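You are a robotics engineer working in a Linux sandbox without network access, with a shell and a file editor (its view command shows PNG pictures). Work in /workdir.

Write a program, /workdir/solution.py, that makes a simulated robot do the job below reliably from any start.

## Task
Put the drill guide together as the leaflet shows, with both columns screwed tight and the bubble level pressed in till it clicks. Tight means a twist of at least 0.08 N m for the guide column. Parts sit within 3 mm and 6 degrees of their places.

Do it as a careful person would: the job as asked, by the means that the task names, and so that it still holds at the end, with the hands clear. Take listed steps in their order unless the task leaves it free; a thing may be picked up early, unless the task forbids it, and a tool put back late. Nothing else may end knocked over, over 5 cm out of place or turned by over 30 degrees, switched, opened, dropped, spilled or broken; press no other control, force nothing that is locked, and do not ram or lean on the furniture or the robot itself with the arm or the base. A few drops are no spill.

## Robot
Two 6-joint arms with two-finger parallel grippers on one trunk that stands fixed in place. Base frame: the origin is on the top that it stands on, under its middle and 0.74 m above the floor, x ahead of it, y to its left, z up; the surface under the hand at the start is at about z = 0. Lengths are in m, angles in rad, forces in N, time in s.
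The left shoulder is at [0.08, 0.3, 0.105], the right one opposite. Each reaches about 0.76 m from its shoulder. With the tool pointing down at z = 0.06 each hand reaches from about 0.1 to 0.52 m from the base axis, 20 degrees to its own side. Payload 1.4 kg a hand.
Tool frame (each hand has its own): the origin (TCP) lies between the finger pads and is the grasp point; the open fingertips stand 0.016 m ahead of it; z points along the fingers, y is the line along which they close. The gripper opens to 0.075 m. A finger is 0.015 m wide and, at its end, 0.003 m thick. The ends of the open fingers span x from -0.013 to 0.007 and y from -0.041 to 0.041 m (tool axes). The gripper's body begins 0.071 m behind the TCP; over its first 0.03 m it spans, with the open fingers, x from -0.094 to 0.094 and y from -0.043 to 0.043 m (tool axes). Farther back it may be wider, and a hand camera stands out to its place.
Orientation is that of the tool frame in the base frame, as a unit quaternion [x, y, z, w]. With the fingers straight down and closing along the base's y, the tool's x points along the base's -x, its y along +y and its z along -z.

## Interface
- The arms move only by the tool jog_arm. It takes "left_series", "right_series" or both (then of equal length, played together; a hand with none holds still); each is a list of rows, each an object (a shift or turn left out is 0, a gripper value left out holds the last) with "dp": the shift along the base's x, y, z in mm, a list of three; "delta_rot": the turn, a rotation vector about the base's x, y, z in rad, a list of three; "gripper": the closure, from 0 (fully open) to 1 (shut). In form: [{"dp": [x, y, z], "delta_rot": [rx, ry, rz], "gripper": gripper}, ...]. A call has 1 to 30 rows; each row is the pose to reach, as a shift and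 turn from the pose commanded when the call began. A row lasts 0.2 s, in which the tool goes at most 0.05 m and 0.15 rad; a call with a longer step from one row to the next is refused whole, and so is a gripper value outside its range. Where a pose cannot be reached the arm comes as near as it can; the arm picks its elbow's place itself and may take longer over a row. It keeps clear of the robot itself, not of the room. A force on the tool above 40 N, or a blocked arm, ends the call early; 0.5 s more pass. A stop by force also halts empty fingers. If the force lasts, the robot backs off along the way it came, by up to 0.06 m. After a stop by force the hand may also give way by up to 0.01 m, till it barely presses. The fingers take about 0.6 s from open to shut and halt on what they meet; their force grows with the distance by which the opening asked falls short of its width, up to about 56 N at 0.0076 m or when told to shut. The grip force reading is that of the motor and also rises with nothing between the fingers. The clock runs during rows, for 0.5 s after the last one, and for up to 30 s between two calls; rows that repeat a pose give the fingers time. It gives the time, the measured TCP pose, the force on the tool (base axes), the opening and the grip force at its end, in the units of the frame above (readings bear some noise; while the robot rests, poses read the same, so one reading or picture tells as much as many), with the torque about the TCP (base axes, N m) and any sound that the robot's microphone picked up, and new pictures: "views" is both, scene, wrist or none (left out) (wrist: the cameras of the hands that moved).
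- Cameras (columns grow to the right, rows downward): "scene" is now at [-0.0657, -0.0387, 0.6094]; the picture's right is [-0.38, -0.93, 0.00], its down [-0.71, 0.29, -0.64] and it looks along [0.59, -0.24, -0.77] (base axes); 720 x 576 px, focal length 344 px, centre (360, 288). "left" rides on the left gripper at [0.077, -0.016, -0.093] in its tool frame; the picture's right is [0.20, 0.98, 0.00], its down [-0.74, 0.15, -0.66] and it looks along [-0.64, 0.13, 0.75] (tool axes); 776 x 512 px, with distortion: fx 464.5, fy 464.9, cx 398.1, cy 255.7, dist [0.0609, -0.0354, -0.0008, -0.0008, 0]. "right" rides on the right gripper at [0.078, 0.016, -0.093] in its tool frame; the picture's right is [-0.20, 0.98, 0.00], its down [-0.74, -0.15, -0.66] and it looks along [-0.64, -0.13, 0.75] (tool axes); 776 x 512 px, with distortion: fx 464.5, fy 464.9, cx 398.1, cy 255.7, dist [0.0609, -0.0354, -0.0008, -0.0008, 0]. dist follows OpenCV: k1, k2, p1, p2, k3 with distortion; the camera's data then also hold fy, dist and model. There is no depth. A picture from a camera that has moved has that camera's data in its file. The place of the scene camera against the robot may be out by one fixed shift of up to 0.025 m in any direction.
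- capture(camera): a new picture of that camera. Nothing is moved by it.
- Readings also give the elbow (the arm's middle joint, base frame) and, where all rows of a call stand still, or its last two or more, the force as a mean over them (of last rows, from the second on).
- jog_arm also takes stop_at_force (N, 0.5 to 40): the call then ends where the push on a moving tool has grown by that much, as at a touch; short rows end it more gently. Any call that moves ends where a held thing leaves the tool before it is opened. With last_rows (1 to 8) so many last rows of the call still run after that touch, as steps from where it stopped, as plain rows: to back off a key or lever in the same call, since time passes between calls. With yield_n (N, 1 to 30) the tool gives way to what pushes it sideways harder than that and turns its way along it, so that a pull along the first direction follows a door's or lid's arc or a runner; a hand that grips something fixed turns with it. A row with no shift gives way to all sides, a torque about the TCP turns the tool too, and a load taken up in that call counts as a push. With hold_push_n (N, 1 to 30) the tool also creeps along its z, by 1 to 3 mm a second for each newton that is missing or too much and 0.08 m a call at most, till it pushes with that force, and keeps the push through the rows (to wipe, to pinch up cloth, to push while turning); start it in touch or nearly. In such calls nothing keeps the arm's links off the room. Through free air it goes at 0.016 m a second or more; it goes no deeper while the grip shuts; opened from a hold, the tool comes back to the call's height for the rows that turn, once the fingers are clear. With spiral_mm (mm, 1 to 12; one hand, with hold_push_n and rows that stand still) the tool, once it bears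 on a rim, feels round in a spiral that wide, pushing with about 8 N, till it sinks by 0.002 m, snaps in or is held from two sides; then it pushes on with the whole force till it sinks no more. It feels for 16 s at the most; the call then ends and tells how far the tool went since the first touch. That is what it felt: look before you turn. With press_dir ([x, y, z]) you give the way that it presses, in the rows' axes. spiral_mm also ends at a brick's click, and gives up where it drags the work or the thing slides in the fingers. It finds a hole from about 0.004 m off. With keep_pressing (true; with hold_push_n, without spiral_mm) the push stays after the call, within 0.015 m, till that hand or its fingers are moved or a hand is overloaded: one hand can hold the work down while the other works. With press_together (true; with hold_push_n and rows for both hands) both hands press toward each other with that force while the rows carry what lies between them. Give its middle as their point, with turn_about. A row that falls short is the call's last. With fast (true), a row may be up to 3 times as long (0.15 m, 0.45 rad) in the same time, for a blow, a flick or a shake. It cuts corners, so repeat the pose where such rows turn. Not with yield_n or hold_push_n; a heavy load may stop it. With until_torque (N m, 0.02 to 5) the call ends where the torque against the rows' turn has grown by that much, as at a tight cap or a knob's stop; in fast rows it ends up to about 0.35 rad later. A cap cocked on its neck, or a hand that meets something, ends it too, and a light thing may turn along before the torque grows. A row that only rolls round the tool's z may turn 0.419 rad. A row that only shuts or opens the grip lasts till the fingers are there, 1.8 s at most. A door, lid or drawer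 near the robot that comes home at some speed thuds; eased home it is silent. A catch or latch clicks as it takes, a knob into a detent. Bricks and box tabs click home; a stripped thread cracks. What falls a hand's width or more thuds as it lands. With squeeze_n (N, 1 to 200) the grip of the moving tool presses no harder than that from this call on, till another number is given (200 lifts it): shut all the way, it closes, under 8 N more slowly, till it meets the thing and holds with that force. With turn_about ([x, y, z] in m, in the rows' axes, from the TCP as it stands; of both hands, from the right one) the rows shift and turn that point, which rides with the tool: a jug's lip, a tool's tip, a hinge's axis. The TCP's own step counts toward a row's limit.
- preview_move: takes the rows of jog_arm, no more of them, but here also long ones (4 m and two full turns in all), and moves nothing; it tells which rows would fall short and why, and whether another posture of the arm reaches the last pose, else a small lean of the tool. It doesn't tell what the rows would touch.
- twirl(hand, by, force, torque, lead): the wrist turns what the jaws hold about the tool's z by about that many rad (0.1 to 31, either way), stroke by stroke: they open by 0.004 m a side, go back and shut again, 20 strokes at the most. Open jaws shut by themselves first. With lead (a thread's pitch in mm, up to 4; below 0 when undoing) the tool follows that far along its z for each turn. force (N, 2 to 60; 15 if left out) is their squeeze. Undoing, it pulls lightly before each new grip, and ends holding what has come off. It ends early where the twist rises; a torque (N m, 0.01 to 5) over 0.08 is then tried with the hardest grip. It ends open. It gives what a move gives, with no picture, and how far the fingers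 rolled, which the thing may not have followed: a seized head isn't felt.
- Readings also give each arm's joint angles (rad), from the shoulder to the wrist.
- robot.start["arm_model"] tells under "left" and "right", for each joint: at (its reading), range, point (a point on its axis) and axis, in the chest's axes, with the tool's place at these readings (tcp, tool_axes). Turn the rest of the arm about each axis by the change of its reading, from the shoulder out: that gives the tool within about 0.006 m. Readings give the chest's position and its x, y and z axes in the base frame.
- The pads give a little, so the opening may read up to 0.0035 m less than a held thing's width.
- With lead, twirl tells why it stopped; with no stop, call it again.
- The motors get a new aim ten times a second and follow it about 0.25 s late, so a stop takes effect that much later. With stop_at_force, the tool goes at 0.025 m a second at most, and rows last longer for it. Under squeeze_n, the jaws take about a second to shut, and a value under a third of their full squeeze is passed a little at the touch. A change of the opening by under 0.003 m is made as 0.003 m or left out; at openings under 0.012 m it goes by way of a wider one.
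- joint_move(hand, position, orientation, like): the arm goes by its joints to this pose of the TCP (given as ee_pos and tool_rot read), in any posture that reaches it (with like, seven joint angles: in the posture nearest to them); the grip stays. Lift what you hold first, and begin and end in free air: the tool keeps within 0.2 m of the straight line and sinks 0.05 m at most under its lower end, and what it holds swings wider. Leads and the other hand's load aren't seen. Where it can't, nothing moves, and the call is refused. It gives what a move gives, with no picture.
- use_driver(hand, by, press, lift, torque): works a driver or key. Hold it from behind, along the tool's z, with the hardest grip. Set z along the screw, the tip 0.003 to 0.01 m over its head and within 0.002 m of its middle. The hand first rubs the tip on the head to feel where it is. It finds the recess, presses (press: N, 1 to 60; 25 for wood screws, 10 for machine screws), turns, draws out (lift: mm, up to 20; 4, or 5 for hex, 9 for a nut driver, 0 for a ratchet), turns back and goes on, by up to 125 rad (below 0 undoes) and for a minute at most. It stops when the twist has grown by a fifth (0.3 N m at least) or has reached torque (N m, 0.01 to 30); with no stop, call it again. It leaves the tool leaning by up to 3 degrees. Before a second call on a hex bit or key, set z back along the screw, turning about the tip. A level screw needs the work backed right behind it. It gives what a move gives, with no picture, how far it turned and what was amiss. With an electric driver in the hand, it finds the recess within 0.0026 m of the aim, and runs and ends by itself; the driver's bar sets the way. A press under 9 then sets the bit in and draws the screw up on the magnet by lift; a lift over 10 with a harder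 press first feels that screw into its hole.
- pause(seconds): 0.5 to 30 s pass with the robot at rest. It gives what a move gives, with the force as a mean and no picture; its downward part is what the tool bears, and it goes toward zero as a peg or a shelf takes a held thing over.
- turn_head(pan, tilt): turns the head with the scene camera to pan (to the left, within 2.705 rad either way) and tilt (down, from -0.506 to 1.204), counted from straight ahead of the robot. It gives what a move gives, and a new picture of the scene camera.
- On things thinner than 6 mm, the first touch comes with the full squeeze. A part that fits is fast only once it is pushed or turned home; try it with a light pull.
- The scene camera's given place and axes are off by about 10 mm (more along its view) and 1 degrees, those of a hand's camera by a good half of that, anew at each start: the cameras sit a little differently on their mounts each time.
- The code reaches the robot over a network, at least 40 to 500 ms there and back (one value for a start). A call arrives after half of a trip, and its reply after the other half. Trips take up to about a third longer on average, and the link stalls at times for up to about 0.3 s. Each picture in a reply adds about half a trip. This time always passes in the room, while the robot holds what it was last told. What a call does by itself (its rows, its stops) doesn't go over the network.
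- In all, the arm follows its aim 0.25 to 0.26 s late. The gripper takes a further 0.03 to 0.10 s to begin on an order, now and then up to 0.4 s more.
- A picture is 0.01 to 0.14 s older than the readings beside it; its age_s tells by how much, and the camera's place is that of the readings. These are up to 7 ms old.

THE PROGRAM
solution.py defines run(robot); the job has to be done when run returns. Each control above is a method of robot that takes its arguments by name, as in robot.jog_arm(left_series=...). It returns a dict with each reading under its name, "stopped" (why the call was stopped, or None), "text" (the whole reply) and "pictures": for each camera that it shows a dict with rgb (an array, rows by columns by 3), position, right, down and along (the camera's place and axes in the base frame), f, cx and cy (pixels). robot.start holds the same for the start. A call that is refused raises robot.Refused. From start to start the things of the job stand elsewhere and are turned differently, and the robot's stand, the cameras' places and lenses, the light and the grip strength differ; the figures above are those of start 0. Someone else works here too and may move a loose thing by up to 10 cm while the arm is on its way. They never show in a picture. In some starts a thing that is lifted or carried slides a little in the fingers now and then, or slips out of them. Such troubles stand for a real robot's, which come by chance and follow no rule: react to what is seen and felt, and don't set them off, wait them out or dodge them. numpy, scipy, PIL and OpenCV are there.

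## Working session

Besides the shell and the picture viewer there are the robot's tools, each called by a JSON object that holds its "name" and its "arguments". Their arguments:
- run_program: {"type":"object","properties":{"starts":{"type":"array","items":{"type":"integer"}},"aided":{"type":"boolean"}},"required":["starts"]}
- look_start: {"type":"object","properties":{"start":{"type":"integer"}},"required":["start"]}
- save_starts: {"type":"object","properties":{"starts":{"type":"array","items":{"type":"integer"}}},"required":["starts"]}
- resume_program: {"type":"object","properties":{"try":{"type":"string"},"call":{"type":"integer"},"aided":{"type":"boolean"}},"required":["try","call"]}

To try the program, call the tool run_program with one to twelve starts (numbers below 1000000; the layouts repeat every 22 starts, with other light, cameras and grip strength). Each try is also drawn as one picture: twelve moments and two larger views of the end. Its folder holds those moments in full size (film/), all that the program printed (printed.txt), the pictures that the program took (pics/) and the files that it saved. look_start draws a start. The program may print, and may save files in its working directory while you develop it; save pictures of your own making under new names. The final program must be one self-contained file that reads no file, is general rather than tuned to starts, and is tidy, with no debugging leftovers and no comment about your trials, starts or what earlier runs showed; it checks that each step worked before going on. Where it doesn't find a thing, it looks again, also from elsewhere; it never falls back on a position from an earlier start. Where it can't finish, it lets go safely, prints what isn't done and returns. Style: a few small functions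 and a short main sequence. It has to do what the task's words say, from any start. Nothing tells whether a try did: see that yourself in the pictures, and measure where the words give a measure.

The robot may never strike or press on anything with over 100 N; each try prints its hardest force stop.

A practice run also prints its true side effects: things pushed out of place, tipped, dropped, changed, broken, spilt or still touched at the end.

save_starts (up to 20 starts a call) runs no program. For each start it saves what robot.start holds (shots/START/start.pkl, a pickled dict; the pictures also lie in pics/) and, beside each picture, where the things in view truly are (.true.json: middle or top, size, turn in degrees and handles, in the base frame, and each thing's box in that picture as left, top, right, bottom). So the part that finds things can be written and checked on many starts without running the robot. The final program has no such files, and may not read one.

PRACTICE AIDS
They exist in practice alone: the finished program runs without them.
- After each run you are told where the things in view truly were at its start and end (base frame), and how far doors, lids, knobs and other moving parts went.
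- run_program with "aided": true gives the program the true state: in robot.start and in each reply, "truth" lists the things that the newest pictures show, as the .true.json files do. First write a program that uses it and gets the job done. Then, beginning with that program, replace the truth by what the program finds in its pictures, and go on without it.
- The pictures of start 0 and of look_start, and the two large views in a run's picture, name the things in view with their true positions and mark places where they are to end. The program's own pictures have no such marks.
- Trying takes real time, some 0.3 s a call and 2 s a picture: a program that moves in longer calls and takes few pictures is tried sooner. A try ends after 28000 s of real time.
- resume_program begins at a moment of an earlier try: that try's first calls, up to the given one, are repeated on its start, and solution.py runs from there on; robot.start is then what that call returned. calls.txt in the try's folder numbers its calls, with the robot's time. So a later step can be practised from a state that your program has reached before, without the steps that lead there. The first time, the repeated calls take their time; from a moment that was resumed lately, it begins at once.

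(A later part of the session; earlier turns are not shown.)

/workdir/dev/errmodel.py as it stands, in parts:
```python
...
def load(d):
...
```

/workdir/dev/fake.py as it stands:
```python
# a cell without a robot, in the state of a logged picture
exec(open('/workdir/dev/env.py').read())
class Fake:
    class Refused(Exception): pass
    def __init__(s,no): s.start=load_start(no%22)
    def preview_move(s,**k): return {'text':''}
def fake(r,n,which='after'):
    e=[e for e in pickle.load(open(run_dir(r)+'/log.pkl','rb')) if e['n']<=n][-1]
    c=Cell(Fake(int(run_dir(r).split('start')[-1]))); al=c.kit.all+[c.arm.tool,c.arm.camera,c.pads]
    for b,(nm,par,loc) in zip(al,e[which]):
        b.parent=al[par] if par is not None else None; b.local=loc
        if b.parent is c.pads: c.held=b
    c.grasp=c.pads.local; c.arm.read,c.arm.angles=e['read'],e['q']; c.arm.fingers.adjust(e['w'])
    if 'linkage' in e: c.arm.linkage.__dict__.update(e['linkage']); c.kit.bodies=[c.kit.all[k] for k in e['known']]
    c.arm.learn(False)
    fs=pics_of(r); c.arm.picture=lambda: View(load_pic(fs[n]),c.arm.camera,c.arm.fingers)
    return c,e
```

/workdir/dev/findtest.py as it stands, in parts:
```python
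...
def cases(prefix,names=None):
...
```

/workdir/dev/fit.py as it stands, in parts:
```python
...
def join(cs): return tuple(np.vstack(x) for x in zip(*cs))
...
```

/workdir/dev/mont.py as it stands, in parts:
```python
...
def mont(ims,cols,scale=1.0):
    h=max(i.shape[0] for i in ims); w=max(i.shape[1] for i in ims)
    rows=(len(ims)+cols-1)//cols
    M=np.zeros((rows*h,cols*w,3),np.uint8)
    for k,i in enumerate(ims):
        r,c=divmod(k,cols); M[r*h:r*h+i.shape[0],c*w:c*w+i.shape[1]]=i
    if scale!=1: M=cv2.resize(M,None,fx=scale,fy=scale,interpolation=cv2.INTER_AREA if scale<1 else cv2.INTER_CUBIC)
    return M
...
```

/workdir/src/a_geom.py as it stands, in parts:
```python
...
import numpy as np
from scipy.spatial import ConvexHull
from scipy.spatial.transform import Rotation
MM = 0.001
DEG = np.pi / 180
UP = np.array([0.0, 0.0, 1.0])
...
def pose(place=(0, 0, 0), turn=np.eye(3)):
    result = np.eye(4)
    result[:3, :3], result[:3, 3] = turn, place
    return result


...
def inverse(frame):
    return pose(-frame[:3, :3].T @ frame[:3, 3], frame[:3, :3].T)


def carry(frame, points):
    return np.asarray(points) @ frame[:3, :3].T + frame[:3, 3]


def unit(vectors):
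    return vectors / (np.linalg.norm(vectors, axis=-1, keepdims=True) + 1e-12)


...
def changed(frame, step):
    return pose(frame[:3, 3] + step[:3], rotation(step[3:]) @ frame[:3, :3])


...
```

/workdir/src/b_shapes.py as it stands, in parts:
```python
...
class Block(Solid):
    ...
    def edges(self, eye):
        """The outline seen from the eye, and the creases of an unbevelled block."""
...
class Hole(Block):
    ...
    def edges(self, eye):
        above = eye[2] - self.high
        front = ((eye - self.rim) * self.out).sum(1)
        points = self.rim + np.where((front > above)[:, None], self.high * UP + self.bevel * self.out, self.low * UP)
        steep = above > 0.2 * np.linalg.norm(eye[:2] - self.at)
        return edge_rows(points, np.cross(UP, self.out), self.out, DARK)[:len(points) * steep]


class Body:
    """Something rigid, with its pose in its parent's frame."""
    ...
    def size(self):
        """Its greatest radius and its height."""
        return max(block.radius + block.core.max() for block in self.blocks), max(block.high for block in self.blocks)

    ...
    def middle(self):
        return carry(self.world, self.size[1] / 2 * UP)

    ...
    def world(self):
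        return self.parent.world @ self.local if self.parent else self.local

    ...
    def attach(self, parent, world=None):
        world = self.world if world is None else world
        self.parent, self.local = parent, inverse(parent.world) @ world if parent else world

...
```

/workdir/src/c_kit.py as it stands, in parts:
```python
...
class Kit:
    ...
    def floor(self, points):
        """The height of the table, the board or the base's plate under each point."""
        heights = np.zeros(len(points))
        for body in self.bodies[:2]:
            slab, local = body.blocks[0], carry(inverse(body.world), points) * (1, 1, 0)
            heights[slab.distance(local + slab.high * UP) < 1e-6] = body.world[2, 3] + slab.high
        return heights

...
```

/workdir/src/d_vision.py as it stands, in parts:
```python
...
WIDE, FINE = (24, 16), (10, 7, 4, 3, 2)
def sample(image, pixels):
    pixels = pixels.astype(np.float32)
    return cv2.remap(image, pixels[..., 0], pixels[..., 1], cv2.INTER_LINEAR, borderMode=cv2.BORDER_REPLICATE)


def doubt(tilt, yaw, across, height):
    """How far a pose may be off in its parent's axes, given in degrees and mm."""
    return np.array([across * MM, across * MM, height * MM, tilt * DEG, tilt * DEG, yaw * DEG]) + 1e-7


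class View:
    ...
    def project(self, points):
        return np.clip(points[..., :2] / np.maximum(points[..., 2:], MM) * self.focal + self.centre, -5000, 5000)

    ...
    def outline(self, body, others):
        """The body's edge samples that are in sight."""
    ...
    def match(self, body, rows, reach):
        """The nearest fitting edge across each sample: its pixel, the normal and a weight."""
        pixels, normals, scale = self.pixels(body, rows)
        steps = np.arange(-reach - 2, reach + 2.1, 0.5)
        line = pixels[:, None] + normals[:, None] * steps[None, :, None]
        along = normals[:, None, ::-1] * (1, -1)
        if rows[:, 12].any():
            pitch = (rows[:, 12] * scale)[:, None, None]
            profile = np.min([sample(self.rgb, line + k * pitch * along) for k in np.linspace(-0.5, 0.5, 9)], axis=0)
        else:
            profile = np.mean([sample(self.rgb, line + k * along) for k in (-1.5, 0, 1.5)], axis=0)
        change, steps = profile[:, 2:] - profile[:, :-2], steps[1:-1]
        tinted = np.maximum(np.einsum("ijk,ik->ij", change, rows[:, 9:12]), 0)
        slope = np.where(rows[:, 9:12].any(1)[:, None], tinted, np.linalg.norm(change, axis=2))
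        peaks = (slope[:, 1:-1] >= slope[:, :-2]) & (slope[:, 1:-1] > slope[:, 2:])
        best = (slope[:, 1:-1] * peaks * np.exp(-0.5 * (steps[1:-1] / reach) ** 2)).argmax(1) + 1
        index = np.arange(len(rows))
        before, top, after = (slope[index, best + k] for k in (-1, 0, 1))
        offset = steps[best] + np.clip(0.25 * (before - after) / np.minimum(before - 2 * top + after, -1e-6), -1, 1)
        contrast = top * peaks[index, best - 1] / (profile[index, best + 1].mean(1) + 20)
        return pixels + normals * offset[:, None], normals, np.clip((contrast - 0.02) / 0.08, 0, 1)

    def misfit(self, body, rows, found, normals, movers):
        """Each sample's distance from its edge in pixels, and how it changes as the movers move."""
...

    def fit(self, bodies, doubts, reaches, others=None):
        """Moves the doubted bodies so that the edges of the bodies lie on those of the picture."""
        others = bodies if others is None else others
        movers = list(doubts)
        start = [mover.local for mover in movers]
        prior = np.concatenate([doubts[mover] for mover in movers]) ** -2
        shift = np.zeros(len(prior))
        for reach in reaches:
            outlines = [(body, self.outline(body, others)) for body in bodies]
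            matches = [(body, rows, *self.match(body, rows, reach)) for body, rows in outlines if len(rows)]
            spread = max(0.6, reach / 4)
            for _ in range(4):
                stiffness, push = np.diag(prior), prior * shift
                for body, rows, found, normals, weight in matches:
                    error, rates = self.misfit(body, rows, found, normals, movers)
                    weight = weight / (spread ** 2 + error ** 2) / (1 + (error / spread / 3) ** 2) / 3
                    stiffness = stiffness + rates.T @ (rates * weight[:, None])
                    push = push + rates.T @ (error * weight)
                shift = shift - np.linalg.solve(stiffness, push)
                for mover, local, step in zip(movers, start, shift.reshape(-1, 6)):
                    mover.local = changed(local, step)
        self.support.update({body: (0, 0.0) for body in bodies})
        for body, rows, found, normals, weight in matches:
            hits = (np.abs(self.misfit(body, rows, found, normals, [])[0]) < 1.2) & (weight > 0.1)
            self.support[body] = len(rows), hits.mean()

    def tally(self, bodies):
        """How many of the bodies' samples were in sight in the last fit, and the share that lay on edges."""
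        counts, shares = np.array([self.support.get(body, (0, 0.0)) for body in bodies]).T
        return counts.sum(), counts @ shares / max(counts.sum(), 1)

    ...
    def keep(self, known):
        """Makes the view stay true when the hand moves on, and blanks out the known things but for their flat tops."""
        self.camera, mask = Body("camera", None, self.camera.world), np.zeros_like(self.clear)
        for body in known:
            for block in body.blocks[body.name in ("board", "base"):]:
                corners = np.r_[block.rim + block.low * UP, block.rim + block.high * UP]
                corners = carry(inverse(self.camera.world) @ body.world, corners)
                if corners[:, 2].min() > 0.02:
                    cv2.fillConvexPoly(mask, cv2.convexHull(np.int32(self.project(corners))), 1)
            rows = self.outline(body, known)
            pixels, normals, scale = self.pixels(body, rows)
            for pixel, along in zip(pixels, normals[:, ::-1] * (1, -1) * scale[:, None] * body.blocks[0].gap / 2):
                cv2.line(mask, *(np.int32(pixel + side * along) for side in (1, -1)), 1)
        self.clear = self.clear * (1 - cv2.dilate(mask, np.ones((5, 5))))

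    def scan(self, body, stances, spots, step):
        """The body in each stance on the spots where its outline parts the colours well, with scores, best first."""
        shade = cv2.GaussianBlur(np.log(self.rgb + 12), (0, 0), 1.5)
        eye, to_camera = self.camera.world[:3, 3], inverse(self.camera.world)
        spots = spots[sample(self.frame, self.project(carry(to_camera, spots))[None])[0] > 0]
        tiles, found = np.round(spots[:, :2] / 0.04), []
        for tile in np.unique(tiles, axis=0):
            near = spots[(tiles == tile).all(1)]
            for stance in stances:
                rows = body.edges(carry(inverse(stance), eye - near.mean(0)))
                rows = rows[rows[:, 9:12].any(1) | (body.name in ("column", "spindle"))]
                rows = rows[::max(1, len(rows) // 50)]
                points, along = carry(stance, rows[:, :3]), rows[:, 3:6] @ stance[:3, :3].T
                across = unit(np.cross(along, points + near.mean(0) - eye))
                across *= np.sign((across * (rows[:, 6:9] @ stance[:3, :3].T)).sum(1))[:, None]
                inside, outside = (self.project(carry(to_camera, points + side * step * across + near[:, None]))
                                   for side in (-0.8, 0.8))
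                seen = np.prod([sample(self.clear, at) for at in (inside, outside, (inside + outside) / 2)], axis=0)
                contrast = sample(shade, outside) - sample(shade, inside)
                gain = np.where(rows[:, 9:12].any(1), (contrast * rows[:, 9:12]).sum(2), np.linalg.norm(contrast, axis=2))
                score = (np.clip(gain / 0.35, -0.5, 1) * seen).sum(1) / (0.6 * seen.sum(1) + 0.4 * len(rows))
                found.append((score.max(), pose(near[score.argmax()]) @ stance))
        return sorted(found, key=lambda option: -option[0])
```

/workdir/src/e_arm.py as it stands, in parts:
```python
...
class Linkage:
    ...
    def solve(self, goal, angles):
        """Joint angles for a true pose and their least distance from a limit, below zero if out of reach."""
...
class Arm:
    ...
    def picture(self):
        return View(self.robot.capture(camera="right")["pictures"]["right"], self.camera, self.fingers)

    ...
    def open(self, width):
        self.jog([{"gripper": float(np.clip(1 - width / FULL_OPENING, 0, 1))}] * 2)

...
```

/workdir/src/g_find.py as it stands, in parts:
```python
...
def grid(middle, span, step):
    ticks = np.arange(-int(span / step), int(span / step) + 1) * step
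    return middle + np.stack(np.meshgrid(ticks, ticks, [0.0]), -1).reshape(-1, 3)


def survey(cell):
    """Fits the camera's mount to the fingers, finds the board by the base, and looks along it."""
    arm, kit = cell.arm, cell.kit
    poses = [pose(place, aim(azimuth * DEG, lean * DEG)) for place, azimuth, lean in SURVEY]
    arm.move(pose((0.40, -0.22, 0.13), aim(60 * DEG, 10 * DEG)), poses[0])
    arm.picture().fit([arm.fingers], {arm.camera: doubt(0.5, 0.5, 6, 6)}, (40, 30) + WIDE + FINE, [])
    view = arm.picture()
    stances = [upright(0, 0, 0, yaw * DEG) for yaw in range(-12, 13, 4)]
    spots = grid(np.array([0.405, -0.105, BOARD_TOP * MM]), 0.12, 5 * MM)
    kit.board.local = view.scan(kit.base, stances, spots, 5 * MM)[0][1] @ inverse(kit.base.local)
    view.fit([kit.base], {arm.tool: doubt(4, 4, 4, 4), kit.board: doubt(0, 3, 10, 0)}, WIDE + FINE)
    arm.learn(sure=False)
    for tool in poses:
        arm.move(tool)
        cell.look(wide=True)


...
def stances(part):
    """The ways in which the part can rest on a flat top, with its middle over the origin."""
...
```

View /tmp/m.png

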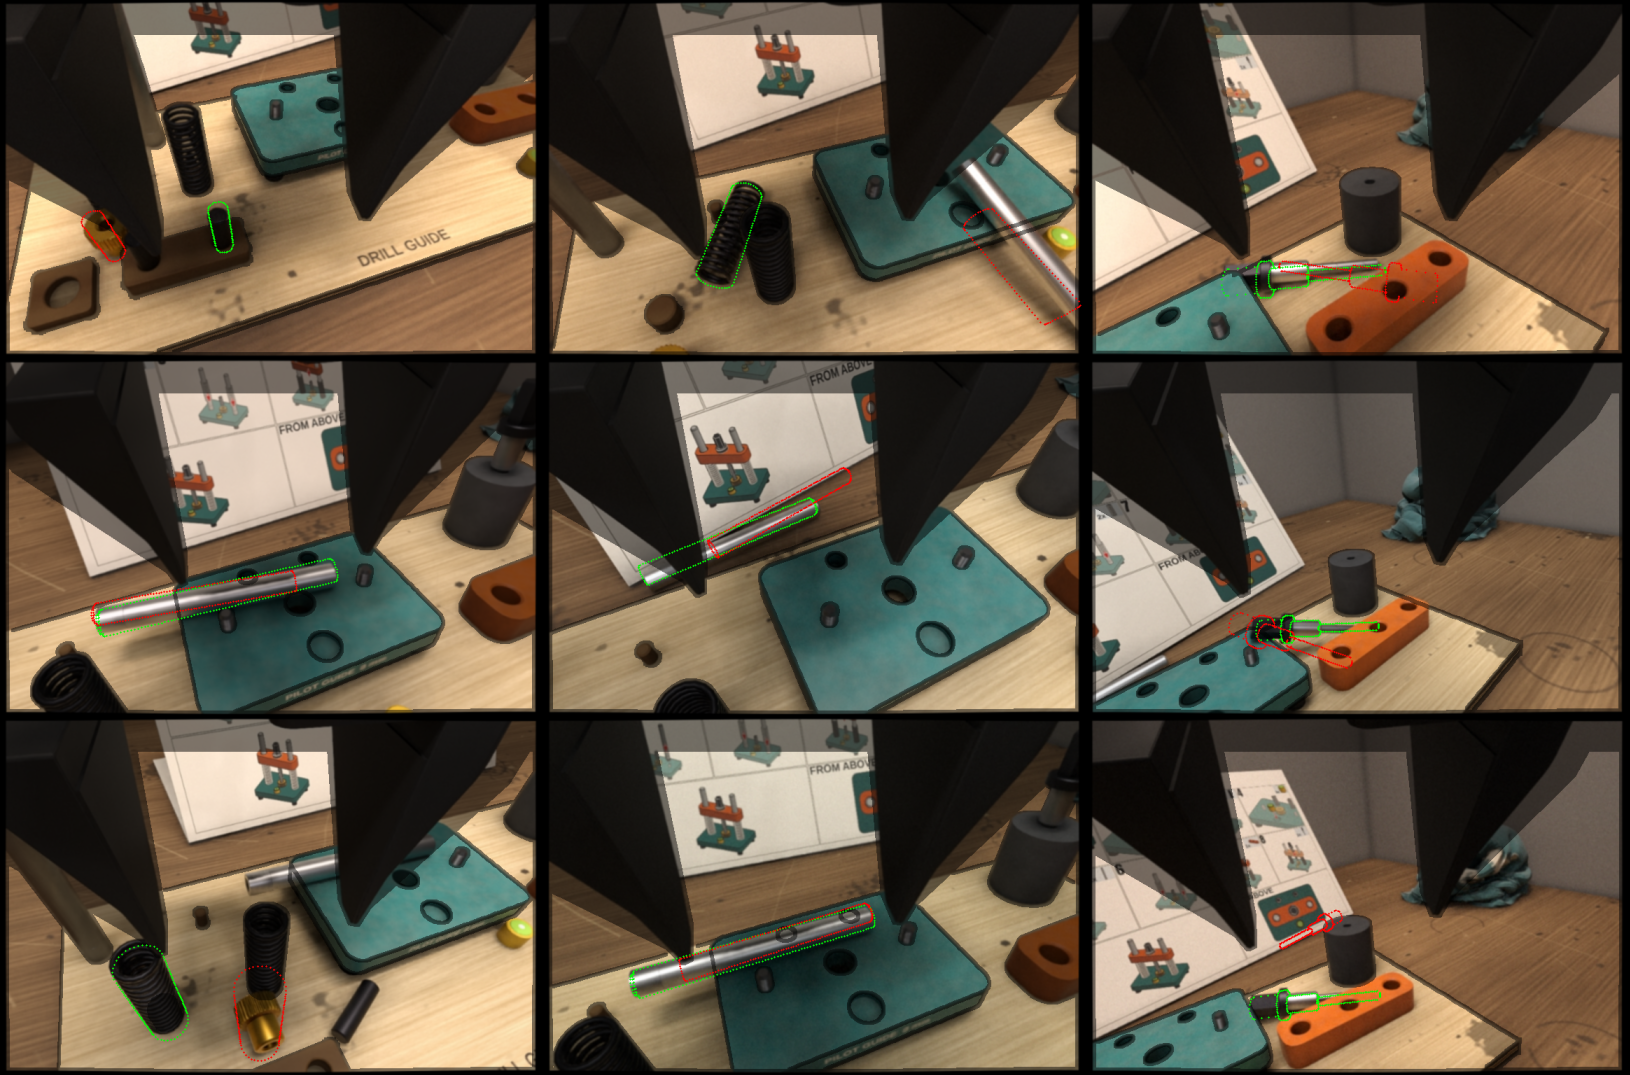

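```bash
cd /workdir && python - <<'EOF'
def sub(f,a,b):
    s=open(f).read(); assert s.count(a)==1,(f,a,s.count(a)); open(f,'w').write(s.replace(a,b))
s=open('src/d_vision.py').read()
i=s.index('    def fit(self'); j=s.index('    def tally(self')
s=s[:i]+'''    def fit(self, bodies, doubts, reaches, others, also=()):
        """Moves the doubted bodies so that the edges of the bodies lie on those of this picture and any further ones."""
        movers, views = list(doubts), (self, *also)
        start = [mover.local for mover in movers]
        prior = np.concatenate([doubts[mover] for mover in movers]) ** -2
        shift = np.zeros(len(prior))
        for reach in reaches:
            outlines = [(view, body, view.outline(body, others)) for view in views for body in bodies]
            matches = [(view, body, rows, *view.match(body, rows, reach)) for view, body, rows in outlines if len(rows)]
            spread = max(0.6, reach / 4)
            for _ in range(4):
                stiffness, push = np.diag(prior), prior * shift
                for view, body, rows, found, normals, weight in matches:
                    error, rates = view.misfit(body, rows, found, normals, movers)
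                    weight = weight / (spread ** 2 + error ** 2) / (1 + (error / spread / 3) ** 2) / 3
                    stiffness = stiffness + rates.T @ (rates * weight[:, None])
                    push = push + rates.T @ (error * weight)
                shift = shift - np.linalg.solve(stiffness, push)
                for mover, local, step in zip(movers, start, shift.reshape(-1, 6)):
                    mover.local = changed(local, step)
        for view, body, _ in outlines:
            view.support[body] = 0, 0.0
        for view, body, rows, found, normals, weight in matches:
            hits = (np.abs(view.misfit(body, rows, found, normals, [])[0]) < 1.2) & (weight > 0.1)
            view.support[body] = len(rows), hits.mean()

'''+s[j:]
s=s.replace("""            for block in body.blocks[body.name in ("board", "base"):]:""","""            for block in body.blocks * (body.name not in ("board", "base")):""")
s=s.replace("blanks out the known things but for their flat tops.","blanks out the known parts and the edges of board and base.")
s=s.replace("        spots = spots[sample(self.frame, self.project(carry(to_camera, spots))[None])[0] > 0]\n","        spots = spots[(np.abs(self.project(carry(to_camera, spots)) - self.centre) < 1.2 * self.centre).all(1)]\n")
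open('src/d_vision.py','w').write(s)
sub('src/g_find.py','kit.board: doubt(0, 3, 10, 0)}, WIDE + FINE)','kit.board: doubt(0, 3, 10, 0)}, WIDE + FINE, [])')
open('src/g_find.py','a').write('''def match(cell, part, start, views):
    """Fits the part to the views from a pose; gives how well each bears it out, from 0 to 1, and the pose."""
    pivot = Body("pivot", None, pose(carry(start, part.size[1] / 2 * UP)))
    part.attach(pivot, start)
    wide = doubt(0.3, 5, 5, 1) if part.name in ("carriage", "base") else doubt(8, 6, 6, 6)
    views[0].fit([part], {pivot: wide}, WIDE[2 - len(views):] + FINE, cell.kit.bodies, views[1:])
    part.attach(cell.kit.board)
    scores = []
    for view in views:
        count, share = view.tally([part])
        contrast = view.scan(part, [pose(-part.middle) @ part.world], part.middle[None], 2 * MM)
        scores.append((count, share, contrast[0][0] if contrast else 0))
    return scores, part.world


''')
EOF
cat > /tmp/t5.py <<'EOF'
exec(open('/workdir/dev/findtest.py').read())
C=pickle.load(open('/tmp/cases.pkl','rb')); R=[]
for r,k,name,p,tilt,ns in C:
    if name not in sys.argv[1:]: continue
    V=[]
    for n in ns:
        c,e=fake(r,n); 
        if n==ns[1]: c1,spot=c,e.get('spot',p)
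        v=c.arm.picture(); v.keep(c.kit.bodies); V.append(v)
    c=c1; part=c.kit.all[k]
    def see(v,T=None):
        return sample(v.clear,v.project(carry(inverse(v.camera.world),p))[None,None])[0,0]
    v=next((v for v in V[1:] if see(v)),V[1])
    spots=grid(p*(1,1,0),0.12,3*MM); spots=spots[carry(inverse(c.kit.board.world),spots)[:,1]<0.15]; spots[:,2]=c.kit.floor(spots)
    F=v.scan(part,stances(part),spots,3*MM); h=np.array([0,0,part.size[1]/2]); cand=[]
    for s,T in F:
        if len(cand)<5 and all(np.linalg.norm(carry(T,h)-carry(U,h))>0.012 or abs(T[:3,2]@U[:3,2])<.9 for U in cand): cand.append(T)
    out=[]
    for T in cand:
        s1,T1=match(c,part,T,[v]); d1=np.linalg.norm(part.middle-p)/MM
        def q(w):
            if w is v: return -1
            a,b=[unit(x.camera.world[:3,3]-part.middle) for x in (v,w)]; ax=part.world[:3,2]; a,b=[unit(x-ax*(x@ax)) for x in (a,b)]
            n=len(w.outline(part,c.kit.bodies))/max(1,len(part.edges(carry(inverse(part.world),w.camera.world[:3,3]))))
            return n*min(1,np.arccos(a@b)/.4)
        w=max(V,key=q); s2,T2=match(c,part,T1,[v,w]); d2=(part.middle-p)/MM
        out.append(f"[{s1[0][0]} {s1[0][1]:.2f} {s1[0][2]:.2f} d{d1:.0f} > "+' '.join(f"{a}/{b:.2f}/{cc:.2f}" for a,b,cc in s2)+f" d{np.linalg.norm(d2[:2]):.0f},{d2[2]:.0f} t{np.arccos(T2[2,2])/DEG:.0f}]")
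        R.append((s1[0][1]+s1[0][2],out[-1]))
    R=sorted(R)[::-1]; print(r[9:],name[:4],'t',tilt,*[x[1] for x in R[:2]],flush=True); R=[]
EOF
(python /tmp/t5.py column spindle > /tmp/a.txt 2>&1 &  python /tmp/t5.py bushing pin level spring carriage > /tmp/b.txt 2>&1; wait); cat /tmp/a.txt; sort -k2,2 /tmp/b.txt
```

```text
0 colu t 108 [105.0 0.50 0.74 d93 > 50.0/0.50/0.71 59.0/0.39/0.43 d93,-21 t93] [111.0 0.53 0.68 d112 > 66.0/0.26/0.40 67.0/0.28/0.36 d114,-14 t88]
0 spin t 84 [174.0 0.62 0.70 d12 > 173.0/0.59/0.70 123.0/0.60/0.52 d11,5 t87] [136.0 0.40 0.57 d21 > 126.0/0.40/0.55 76.0/0.43/0.30 d20,8 t96]
10 colu t 90 [52.0 0.56 0.61 d52 > 31.0/0.52/0.58 15.0/0.20/0.10 d44,-28 t98] [172.0 0.38 0.75 d14 > 175.0/0.37/0.70 71.0/0.77/0.30 d17,2 t91]
10 spin t 84 [122.0 0.74 0.57 d4 > 132.0/0.73/0.60 102.0/0.73/0.71 d2,-3 t79] [174.0 0.43 0.64 d27 > 166.0/0.49/0.65 142.0/0.49/0.68 d28,0 t84]
3 colu t 90 [152.0 0.72 0.73 d28 > 154.0/0.62/0.75 133.0/0.53/0.59 d36,-10 t88] [150.0 0.65 0.75 d19 > 145.0/0.63/0.76 128.0/0.52/0.54 d26,-11 t87]
3 spin t 71 [178.0 0.62 0.83 d6 > 187.0/0.57/0.84 73.0/0.62/0.53 d2,-1 t80] [136.0 0.45 0.67 d28 > 140.0/0.41/0.67 83.0/0.45/0.54 d26,-1 t88]
4 colu t 90 [151.0 0.95 0.78 d1 > 127.0/0.48/0.74 67.0/0.82/0.45 d2,-3 t95] [148.0 0.55 0.69 d13 > 153.0/0.39/0.78 118.0/0.50/0.65 d4,-4 t91]
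4 spin t 79 [190.0 0.59 0.84 d103 > 188.0/0.57/0.82 176.0/0.03/0.04 d102,16 t85] [188.0 0.61 0.79 d100 > 190.0/0.58/0.84 174.0/0.04/0.03 d98,10 t82]
5 colu t 90 [169.0 0.91 0.91 d2 > 172.0/0.85/0.90 115.0/0.82/0.60 d1,-0 t90] [171.0 0.76 0.68 d28 > 159.0/0.70/0.56 91.0/0.70/0.45 d30,17 t87]
5 spin t 99 [192.0 0.60 0.80 d6 > 191.0/0.66/0.85 188.0/0.74/0.84 d1,-0 t98] [181.0 0.43 0.74 d22 > 183.0/0.55/0.70 179.0/0.58/0.67 d23,-1 t96]
6 colu t 90 [170.0 0.90 0.92 d2 > 181.0/0.54/0.83 23.0/0.39/0.42 d2,-1 t89] [63.0 0.54 0.71 d45 > 68.0/0.51/0.72 58.0/0.02/0.16 d31,-34 t89]
6 spin t 84 [173.0 0.43 0.48 d120 > 178.0/0.38/0.49 152.0/0.31/0.42 d123,3 t89] [112.0 0.41 0.46 d109 > 93.0/0.33/0.46 100.0/0.24/0.26 d103,-6 t94]
8 colu t 90 [137.0 0.77 0.59 d24 > 135.0/0.73/0.58 180.0/0.47/0.53 d21,-3 t93] [147.0 0.58 0.74 d6 > 122.0/0.52/0.67 109.0/0.51/0.70 d2,-7 t94]
8 spin t 84 [155.0 0.54 0.58 d26 > 142.0/0.51/0.58 118.0/0.41/0.47 d30,2 t91] [179.0 0.49 0.58 d3 > 194.0/0.54/0.60 150.0/0.66/0.68 d0,0 t83]
9 colu t 86 [148.0 0.85 0.74 d10 > 153.0/0.93/0.75 133.0/0.74/0.69 d7,-0 t94] [160.0 0.79 0.72 d27 > 139.0/0.71/0.69 101.0/0.57/0.57 d21,-0 t81]
9 spin t 1 [73.0 0.82 0.66 d9 > 72.0/0.90/0.61 74.0/0.99/0.65 d3,-1 t2] [135.0 0.49 0.56 d127 > 118.0/0.63/0.62 78.0/0.08/0.03 d119,-26 t9]
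0 bush t 0 [75.0 0.81 0.85 d2 > 74.0/0.82/0.85 71.0/0.87/0.90 d2,-1 t1] [75.0 0.37 0.62 d4 > 75.0/0.35/0.62 83.0/0.53/0.73 d4,4 t86]
10 bush t 75 [68.0 0.74 0.76 d6 > 80.0/0.74/0.76 83.0/0.81/0.82 d1,-1 t73] [67.0 0.43 0.57 d4 > 67.0/0.37/0.54 72.0/0.39/0.62 d3,1 t5]
3 bush t 43 [55.0 0.45 0.58 d6 > 51.0/0.41/0.61 16.0/0.69/0.19 d3,-7 t16] [65.0 0.34 0.37 d3 > 58.0/0.28/0.27 47.0/0.21/0.13 d1,-5 t91]
4 bush t 90 [83.0 0.89 0.77 d1 > 83.0/0.88/0.77 91.0/0.89/0.86 d1,-0 t89] [68.0 0.41 0.63 d5 > 82.0/0.41/0.75 95.0/0.65/0.91 d3,1 t21]
5 bush t 90 [79.0 0.85 0.66 d1 > 79.0/0.82/0.66 54.0/0.91/0.56 d1,-0 t90] [86.0 0.35 0.54 d3 > 87.0/0.37/0.56 63.0/0.40/0.35 d3,0 t88]
6 bush t 43 [80.0 0.53 0.78 d1 > 77.0/0.52/0.78 67.0/0.45/0.74 d1,-1 t87] [82.0 0.38 0.62 d2 > 80.0/0.30/0.62 64.0/0.34/0.57 d1,2 t94]
8 bush t 0 [70.0 0.87 0.81 d1 > 70.0/0.87/0.81 88.0/0.92/0.90 d0,-0 t1] [68.0 0.38 0.62 d5 > 66.0/0.39/0.62 78.0/0.50/0.73 d6,5 t86]
9 bush t 75 [98.0 0.92 0.91 d2 > 98.0/0.88/0.91 53.0/0.98/0.74 d1,1 t75] [96.0 0.29 0.66 d4 > 95.0/0.37/0.68 46.0/0.30/0.34 d3,-1 t78]
0 carr t 0 [248.0 1.00 0.97 d1 > 248.0/1.00/0.97 226.0/1.00/0.94 d1,0 t0] [184.0 0.70 0.52 d48 > 183.0/0.70/0.52 193.0/0.65/0.56 d49,0 t0]
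10 carr t 0 [242.0 1.00 0.93 d2 > 242.0/1.00/0.94 221.0/0.86/0.89 d2,1 t0] [193.0 0.66 0.61 d48 > 192.0/0.66/0.61 211.0/0.52/0.51 d49,1 t0]
3 carr t 0 [246.0 0.99 0.98 d0 > 247.0/1.00/0.98 246.0/0.99/0.95 d0,-1 t0] [192.0 0.67 0.57 d48 > 188.0/0.66/0.56 193.0/0.65/0.55 d48,-1 t0]
4 carr t 0 [231.0 1.00 0.89 d1 > 229.0/1.00/0.88 238.0/1.00/0.94 d2,-0 t0] [209.0 0.62 0.50 d48 > 209.0/0.60/0.50 214.0/0.60/0.60 d48,-0 t0]
5 carr t 0 [240.0 1.00 0.94 d1 > 221.0/1.00/0.94 228.0/0.49/0.75 d2,-1 t0] [220.0 0.61 0.54 d47 > 172.0/0.43/0.52 169.0/0.62/0.55 d46,-2 t0]
6 carr t 0 [243.0 1.00 0.95 d1 > 243.0/1.00/0.95 223.0/0.88/0.84 d1,-0 t0] [198.0 0.69 0.62 d47 > 199.0/0.68/0.62 206.0/0.59/0.60 d47,-0 t0]
8 carr t 0 [255.0 0.99 0.99 d1 > 255.0/1.00/0.99 219.0/0.95/0.75 d1,0 t0] [191.0 0.69 0.54 d48 > 191.0/0.67/0.54 182.0/0.65/0.50 d48,-0 t0]
9 carr t 0 [241.0 1.00 0.92 d1 > 242.0/1.00/0.93 241.0/0.88/0.87 d1,0 t0] [204.0 0.67 0.59 d46 > 204.0/0.67/0.59 209.0/0.56/0.49 d47,-0 t0]
0 leve t 0 [60.0 0.93 0.93 d2 > 60.0/0.95/0.94 60.0/0.98/0.96 d1,-0 t1] [58.0 0.81 0.88 d2 > 60.0/0.80/0.88 60.0/0.47/0.80 d2,0 t92]
10 leve t 180 [39.0 0.97 1.00 d4 > 60.0/0.92/1.00 54.0/0.98/0.93 d0,-1 t2] [50.0 0.78 0.99 d3 > 55.0/0.73/0.99 53.0/0.26/0.78 d1,-2 t86]
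3 leve t 0 [60.0 0.97 1.00 d1 > 60.0/0.97/1.00 55.0/0.00/-0.01 d0,-1 t1] [60.0 0.85 1.00 d1 > 60.0/0.83/1.00 60.0/0.00/-0.08 d0,-0 t84]
4 leve t 180 [39.0 0.97 1.00 d4 > 60.0/0.97/1.00 60.0/1.00/1.00 d1,-1 t2] [52.0 0.85 1.00 d4 > 60.0/0.83/1.00 60.0/0.68/1.00 d1,-1 t82]
5 leve t 0 [52.0 0.98 0.91 d2 > 53.0/0.96/0.92 54.0/1.00/0.94 d1,-1 t2] [53.0 0.81 0.89 d1 > 40.0/0.75/0.90 29.0/0.48/0.62 d3,-5 t88]
6 leve t 0 [40.0 1.00 0.89 d5 > 58.0/0.86/0.89 60.0/0.95/0.90 d1,0 t4] [52.0 0.85 0.90 d3 > 58.0/0.95/0.90 60.0/0.60/0.50 d1,1 t97]
8 leve t 0 [51.0 1.00 0.91 d0 > 51.0/1.00/0.91 52.0/1.00/0.92 d0,-1 t1] [51.0 0.78 0.89 d1 > 51.0/0.76/0.89 52.0/0.40/0.67 d0,-0 t92]
9 leve t 0 [51.0 1.00 0.94 d2 > 50.0/1.00/0.94 53.0/0.23/0.65 d3,-1 t84] [55.0 1.00 0.93 d3 > 60.0/0.62/0.91 60.0/0.97/0.97 d2,-1 t2]
0 pin t 0 [39.0 0.97 0.94 d9 > 45.0/0.82/0.85 37.0/0.97/0.64 d3,-0 t4] [26.0 0.54 0.72 d21 > 30.0/0.50/0.70 28.0/0.21/0.19 d7,-13 t87]
10 pin t 0 [39.0 0.82 0.82 d5 > 45.0/0.82/0.88 41.0/0.98/0.70 d2,-0 t4] [25.0 0.56 0.73 d22 > 25.0/0.68/0.73 26.0/0.00/0.16 d9,-17 t91]
3 pin t 0 [37.0 1.00 0.89 d9 > 46.0/0.72/0.88 45.0/0.98/0.79 d2,-0 t3] [25.0 0.64 0.70 d21 > 27.0/0.59/0.72 27.0/0.07/0.15 d10,-16 t90]
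4 pin t 0 [46.0 0.85 0.68 d3 > 45.0/0.78/0.71 46.0/0.96/0.78 d2,-0 t4] [13.0 0.92 0.59 d17 > 13.0/0.92/0.56 16.0/0.44/0.19 d10,-18 t88]
5 pin t 90 [78.0 0.99 1.00 d3 > 84.0/0.98/1.00 84.0/1.00/1.00 d1,-0 t90] [68.0 0.66 0.61 d14 > 84.0/0.61/0.62 82.0/0.68/0.66 d4,0 t90]
6 pin t 0 [71.0 1.00 0.92 d3 > 84.0/0.92/0.96 84.0/1.00/1.00 d0,0 t0] [56.0 0.41 0.74 d15 > 56.0/0.48/0.74 84.0/0.13/0.00 d1,-16 t89]
8 pin t 0 [39.0 0.97 0.94 d8 > 46.0/0.78/0.86 46.0/1.00/0.77 d1,-0 t4] [31.0 0.55 0.73 d15 > 31.0/0.61/0.74 31.0/0.26/0.41 d4,-12 t86]
9 pin t 0 [42.0 0.81 0.91 d5 > 48.0/0.77/0.88 44.0/0.95/0.73 d2,-0 t4] [42.0 0.93 0.53 d83 > 42.0/0.90/0.53 40.0/0.70/0.57 d80,-10 t85]
0 spri t 90 [67.0 0.96 0.81 d3 > 73.0/0.97/0.81 99.0/0.99/0.95 d1,-0 t89] [49.0 0.65 0.52 d21 > 40.0/0.50/0.48 65.0/0.26/0.42 d19,-1 t89]
10 spri t 0 [104.0 1.00 1.00 d1 > 104.0/1.00/1.00 100.0/0.74/0.73 d1,-0 t0] [104.0 0.62 0.59 d30 > 104.0/0.62/0.60 90.0/0.26/0.14 d23,-24 t101]
3 spri t 0 [97.0 1.00 0.90 d1 > 97.0/1.00/0.90 90.0/0.92/0.85 d1,0 t0] [78.0 0.91 0.81 d11 > 97.0/1.00/0.90 90.0/0.92/0.85 d1,0 t0]
4 spri t 0 [104.0 0.99 0.94 d2 > 104.0/1.00/0.94 90.0/0.96/0.88 d2,-0 t0] [83.0 0.65 0.81 d13 > 89.0/0.79/0.80 88.0/0.80/0.60 d2,12 t0]
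5 spri t 0 [91.0 1.00 0.87 d1 > 91.0/1.00/0.87 91.0/0.97/0.89 d1,0 t0] [89.0 0.61 0.84 d59 > 88.0/0.56/0.83 58.0/0.19/0.35 d58,2 t4]
6 spri t 0 [104.0 0.97 0.95 d2 > 104.0/0.97/0.95 100.0/0.99/0.93 d1,-0 t0] [96.0 0.60 0.67 d35 > 100.0/0.59/0.63 99.0/0.36/0.36 d25,-19 t94]
8 spri t 0 [86.0 0.95 0.86 d1 > 88.0/0.94/0.86 90.0/0.93/0.88 d1,0 t0] [100.0 0.56 0.71 d16 > 97.0/0.43/0.73 91.0/0.41/0.29 d2,-11 t83]
9 spri t 87 [90.0 0.87 0.91 d2 > 90.0/0.90/0.91 84.0/1.00/0.88 d1,-0 t87] [79.0 0.71 0.69 d20 > 84.0/0.76/0.64 44.0/0.20/0.16 d17,-4 t78]
```

```bash
cd /workdir && cat > /tmp/t6.py <<'EOF'
exec(open('/workdir/dev/findtest.py').read())
C=pickle.load(open('/tmp/cases.pkl','rb')); ims=[]
for r,k,name,p,tilt,ns in C:
    if name not in ('column','spindle') or r[9:] not in ('0','3','8','10','4','9'): continue
    best=None
    for n in ns:
        c,e=fake(r,n); v=c.arm.picture(); q=carry(inverse(v.camera.world),p); u=v.project(q)
        s=sample(cv2.erode(v.clear,np.ones((41,41)),borderValue=0),u[None,None])[0,0]/q[2]
        if best is None or s>best[0]: best=s,v,u
    s,v,u=best; ims.append(cv2.resize(cv2.getRectSubPix(v.rgb[:,:,::-1].astype(np.uint8),(300,200),tuple(map(float,u))),None,fx=1.45,fy=1.45)[::-1,::-1])
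cv2.imwrite('/tmp/m.png',mont(ims,4))
EOF
python /tmp/t6.py
```

```text
(no output)
```

View /tmp/m.png

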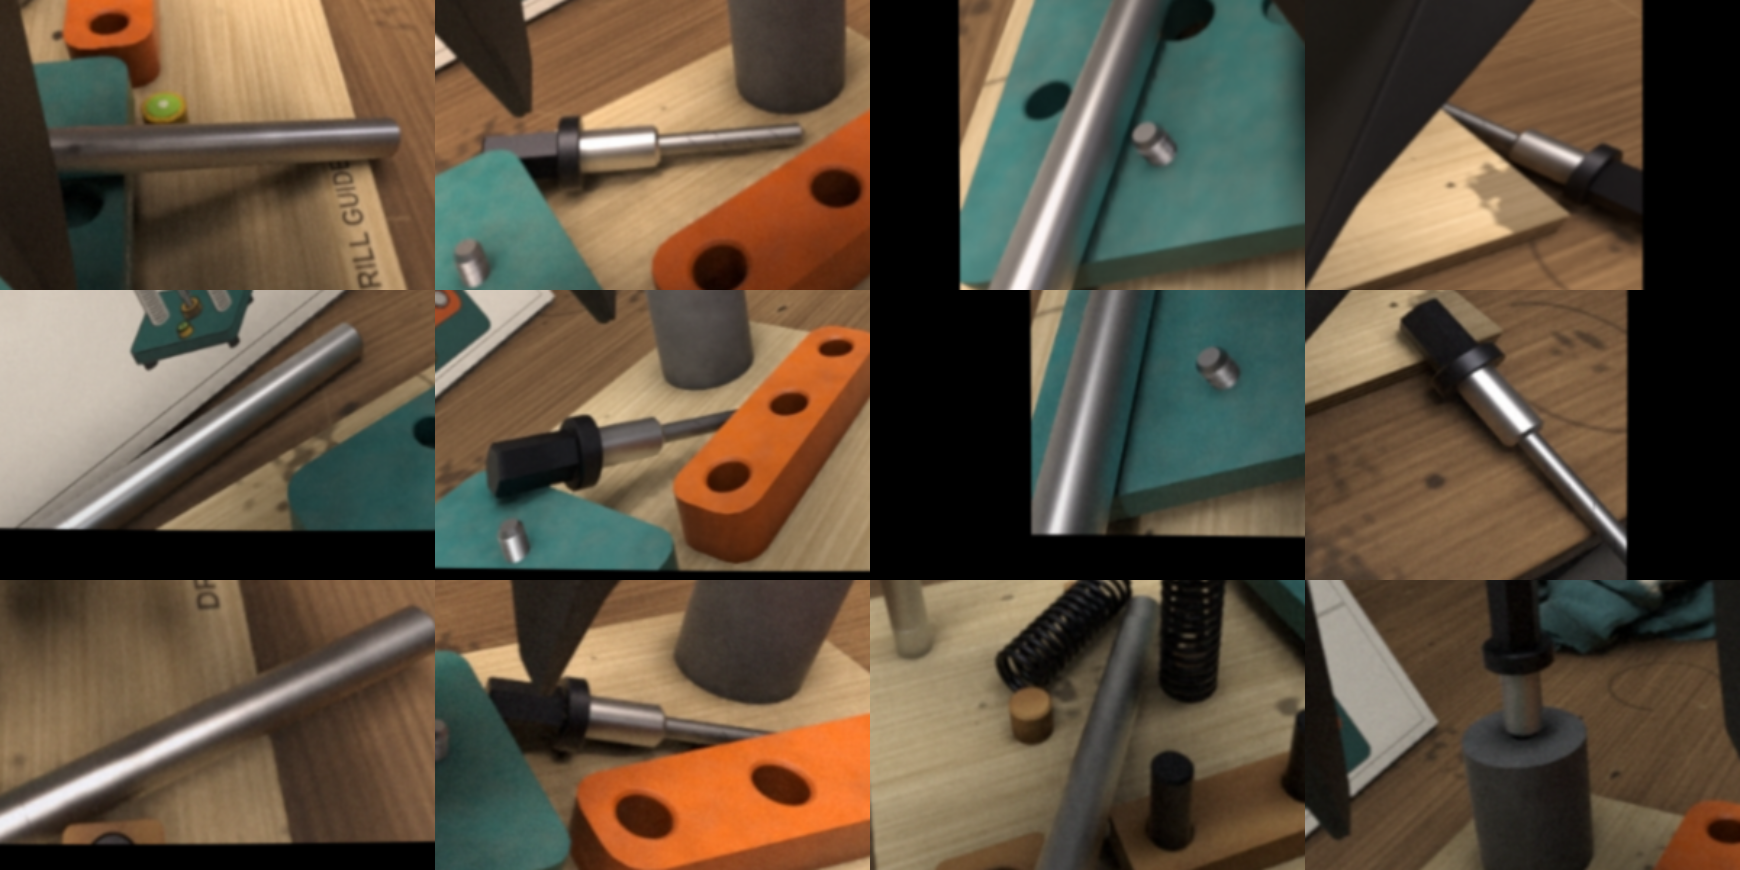

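```bash
cd /workdir && cp src/d_vision.py /tmp/d_before.py && python - <<'EOF'
def sub(f,a,b):
    s=open(f).read(); assert s.count(a)==1,(f,a,s.count(a)); open(f,'w').write(s.replace(a,b))
sub('src/d_vision.py','''        change, steps = profile[:, 2:] - profile[:, :-2], steps[1:-1]
        tinted = np.maximum(np.einsum("ijk,ik->ij", change, rows[:, 9:12]), 0)
        slope = np.where(rows[:, 9:12].any(1)[:, None], tinted, np.linalg.norm(change, axis=2))
''','''        rise, steps = profile[:, 2:] - profile[:, :-2], steps[1:-1]
        tinted = np.maximum(np.einsum("ijk,ik->ij", rise, rows[:, 9:12]), 0)
        gleam = gaussian_filter1d(rise.mean(2, keepdims=True), 5, axis=1, mode="nearest")
        slope = np.where(rows[:, 9:12].any(1)[:, None], tinted, 1.5 * np.linalg.norm(rise - gleam, axis=2))
''')
sub('src/d_vision.py','''np.linalg.norm(contrast, axis=2))
                score''','''3.5 * contrast.std(2))
                score''')
sub('src/a_geom.py','from scipy.spatial import ConvexHull','from scipy.ndimage import gaussian_filter1d\nfrom scipy.spatial import ConvexHull')
EOF
sed -i 's/for x in R\[:2\]/for x in R[:2]/' /tmp/t5.py; (python /tmp/t5.py column > /tmp/a.txt 2>&1 &  python /tmp/t5.py spindle > /tmp/b.txt 2>&1; wait); cat /tmp/a.txt /tmp/b.txt | sed 's/\.0\b//g'
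```

```text
0 colu t 108 [84 0.64 0.53 d123 > 89/0.54/0.49 111/0.51/0.55 d118,-19 t85] [94 0.65 0.52 d108 > 109/0.43/0.27 146/0.45/0.58 d104,-10 t85]
10 colu t 90 [169 0.95 0.60 d1 > 173/0.93/0.60 119/0.82/0.45 d1,-0 t90] [172 0.59 0.45 d37 > 147/0.57/0.43 54/0.54/0.23 d43,-3 t84]
3 colu t 90 [154 0.77 0.41 d31 > 162/0.75/0.43 139/0.64/0.28 d43,-11 t85] [140 0.67 0.32 d10 > 138/0.59/0.32 68/0.54/0.14 d6,1 t89]
4 colu t 90 [168 0.92 0.56 d2 > 135/0.84/0.66 83/0.61/0.36 d6,-8 t84] [62 0.77 0.16 d38 > 63/0.75/0.24 53/0.57/0.07 d20,-32 t90]
5 colu t 90 [171 0.93 0.63 d2 > 173/0.90/0.61 106/0.81/0.30 d2,-0 t90] [157 0.78 0.47 d16 > 148/0.80/0.48 113/0.25/0.37 d16,8 t83]
6 colu t 90 [169 0.94 0.65 d0 > 167/0.97/0.65 73/0.79/0.27 d0,-0 t90] [180 0.71 0.51 d23 > 177/0.54/0.36 35/0.23/0.05 d25,-2 t91]
8 colu t 90 [146 0.88 0.39 d1 > 120/0.93/0.44 107/0.73/0.52 d1,-7 t95] [133 0.86 0.38 d35 > 129/0.81/0.36 213/0.62/0.34 d35,-1 t90]
9 colu t 86 [148 0.95 0.50 d9 > 153/0.99/0.50 133/0.83/0.50 d7,-0 t94] [146 0.96 0.47 d8 > 153/0.98/0.50 133/0.82/0.49 d7,-0 t94]
0 spin t 84 [170 0.72 0.47 d3 > 177/0.75/0.47 145/0.71/0.40 d0,-1 t83] [154 0.32 0.57 d53 > 155/0.28/0.43 126/0.23/0.46 d58,5 t95]
10 spin t 84 [152 0.45 0.56 d34 > 129/0.47/0.43 114/0.30/0.38 d32,9 t86] [191 0.46 0.54 d31 > 176/0.53/0.53 101/0.73/0.51 d33,-1 t86]
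3 spin t 71 [133 0.45 0.55 d20 > 154/0.41/0.52 125/0.45/0.39 d20,-13 t83] [160 0.49 0.52 d39 > 149/0.62/0.54 74/0.65/0.16 d36,-9 t91]
4 spin t 79 [156 0.80 0.49 d7 > 157/0.83/0.52 148/0.84/0.62 d1,-0 t78] [111 0.72 0.45 d47 > 124/0.71/0.51 135/0.39/0.32 d36,2 t91]
5 spin t 99 [187 0.70 0.67 d6 > 190/0.77/0.62 189/0.83/0.66 d1,-1 t98] [131 0.56 0.59 d50 > 145/0.41/0.50 136/0.42/0.47 d53,-9 t91]
6 spin t 84 [174 0.40 0.45 d100 > 172/0.43/0.43 145/0.54/0.45 d104,11 t90] [149 0.32 0.50 d102 > 159/0.31/0.48 131/0.37/0.28 d106,6 t96]
8 spin t 84 [185 0.53 0.62 d9 > 194/0.59/0.54 150/0.67/0.58 d1,0 t83] [154 0.60 0.50 d29 > 156/0.60/0.48 149/0.46/0.37 d29,6 t80]
9 spin t 1 [73 0.81 0.61 d9 > 73/0.88/0.57 74/1.00/0.62 d3,-1 t2] [98 0.60 0.54 d131 > 100/0.59/0.49 149/0.42/0.19 d119,-53 t103]
```

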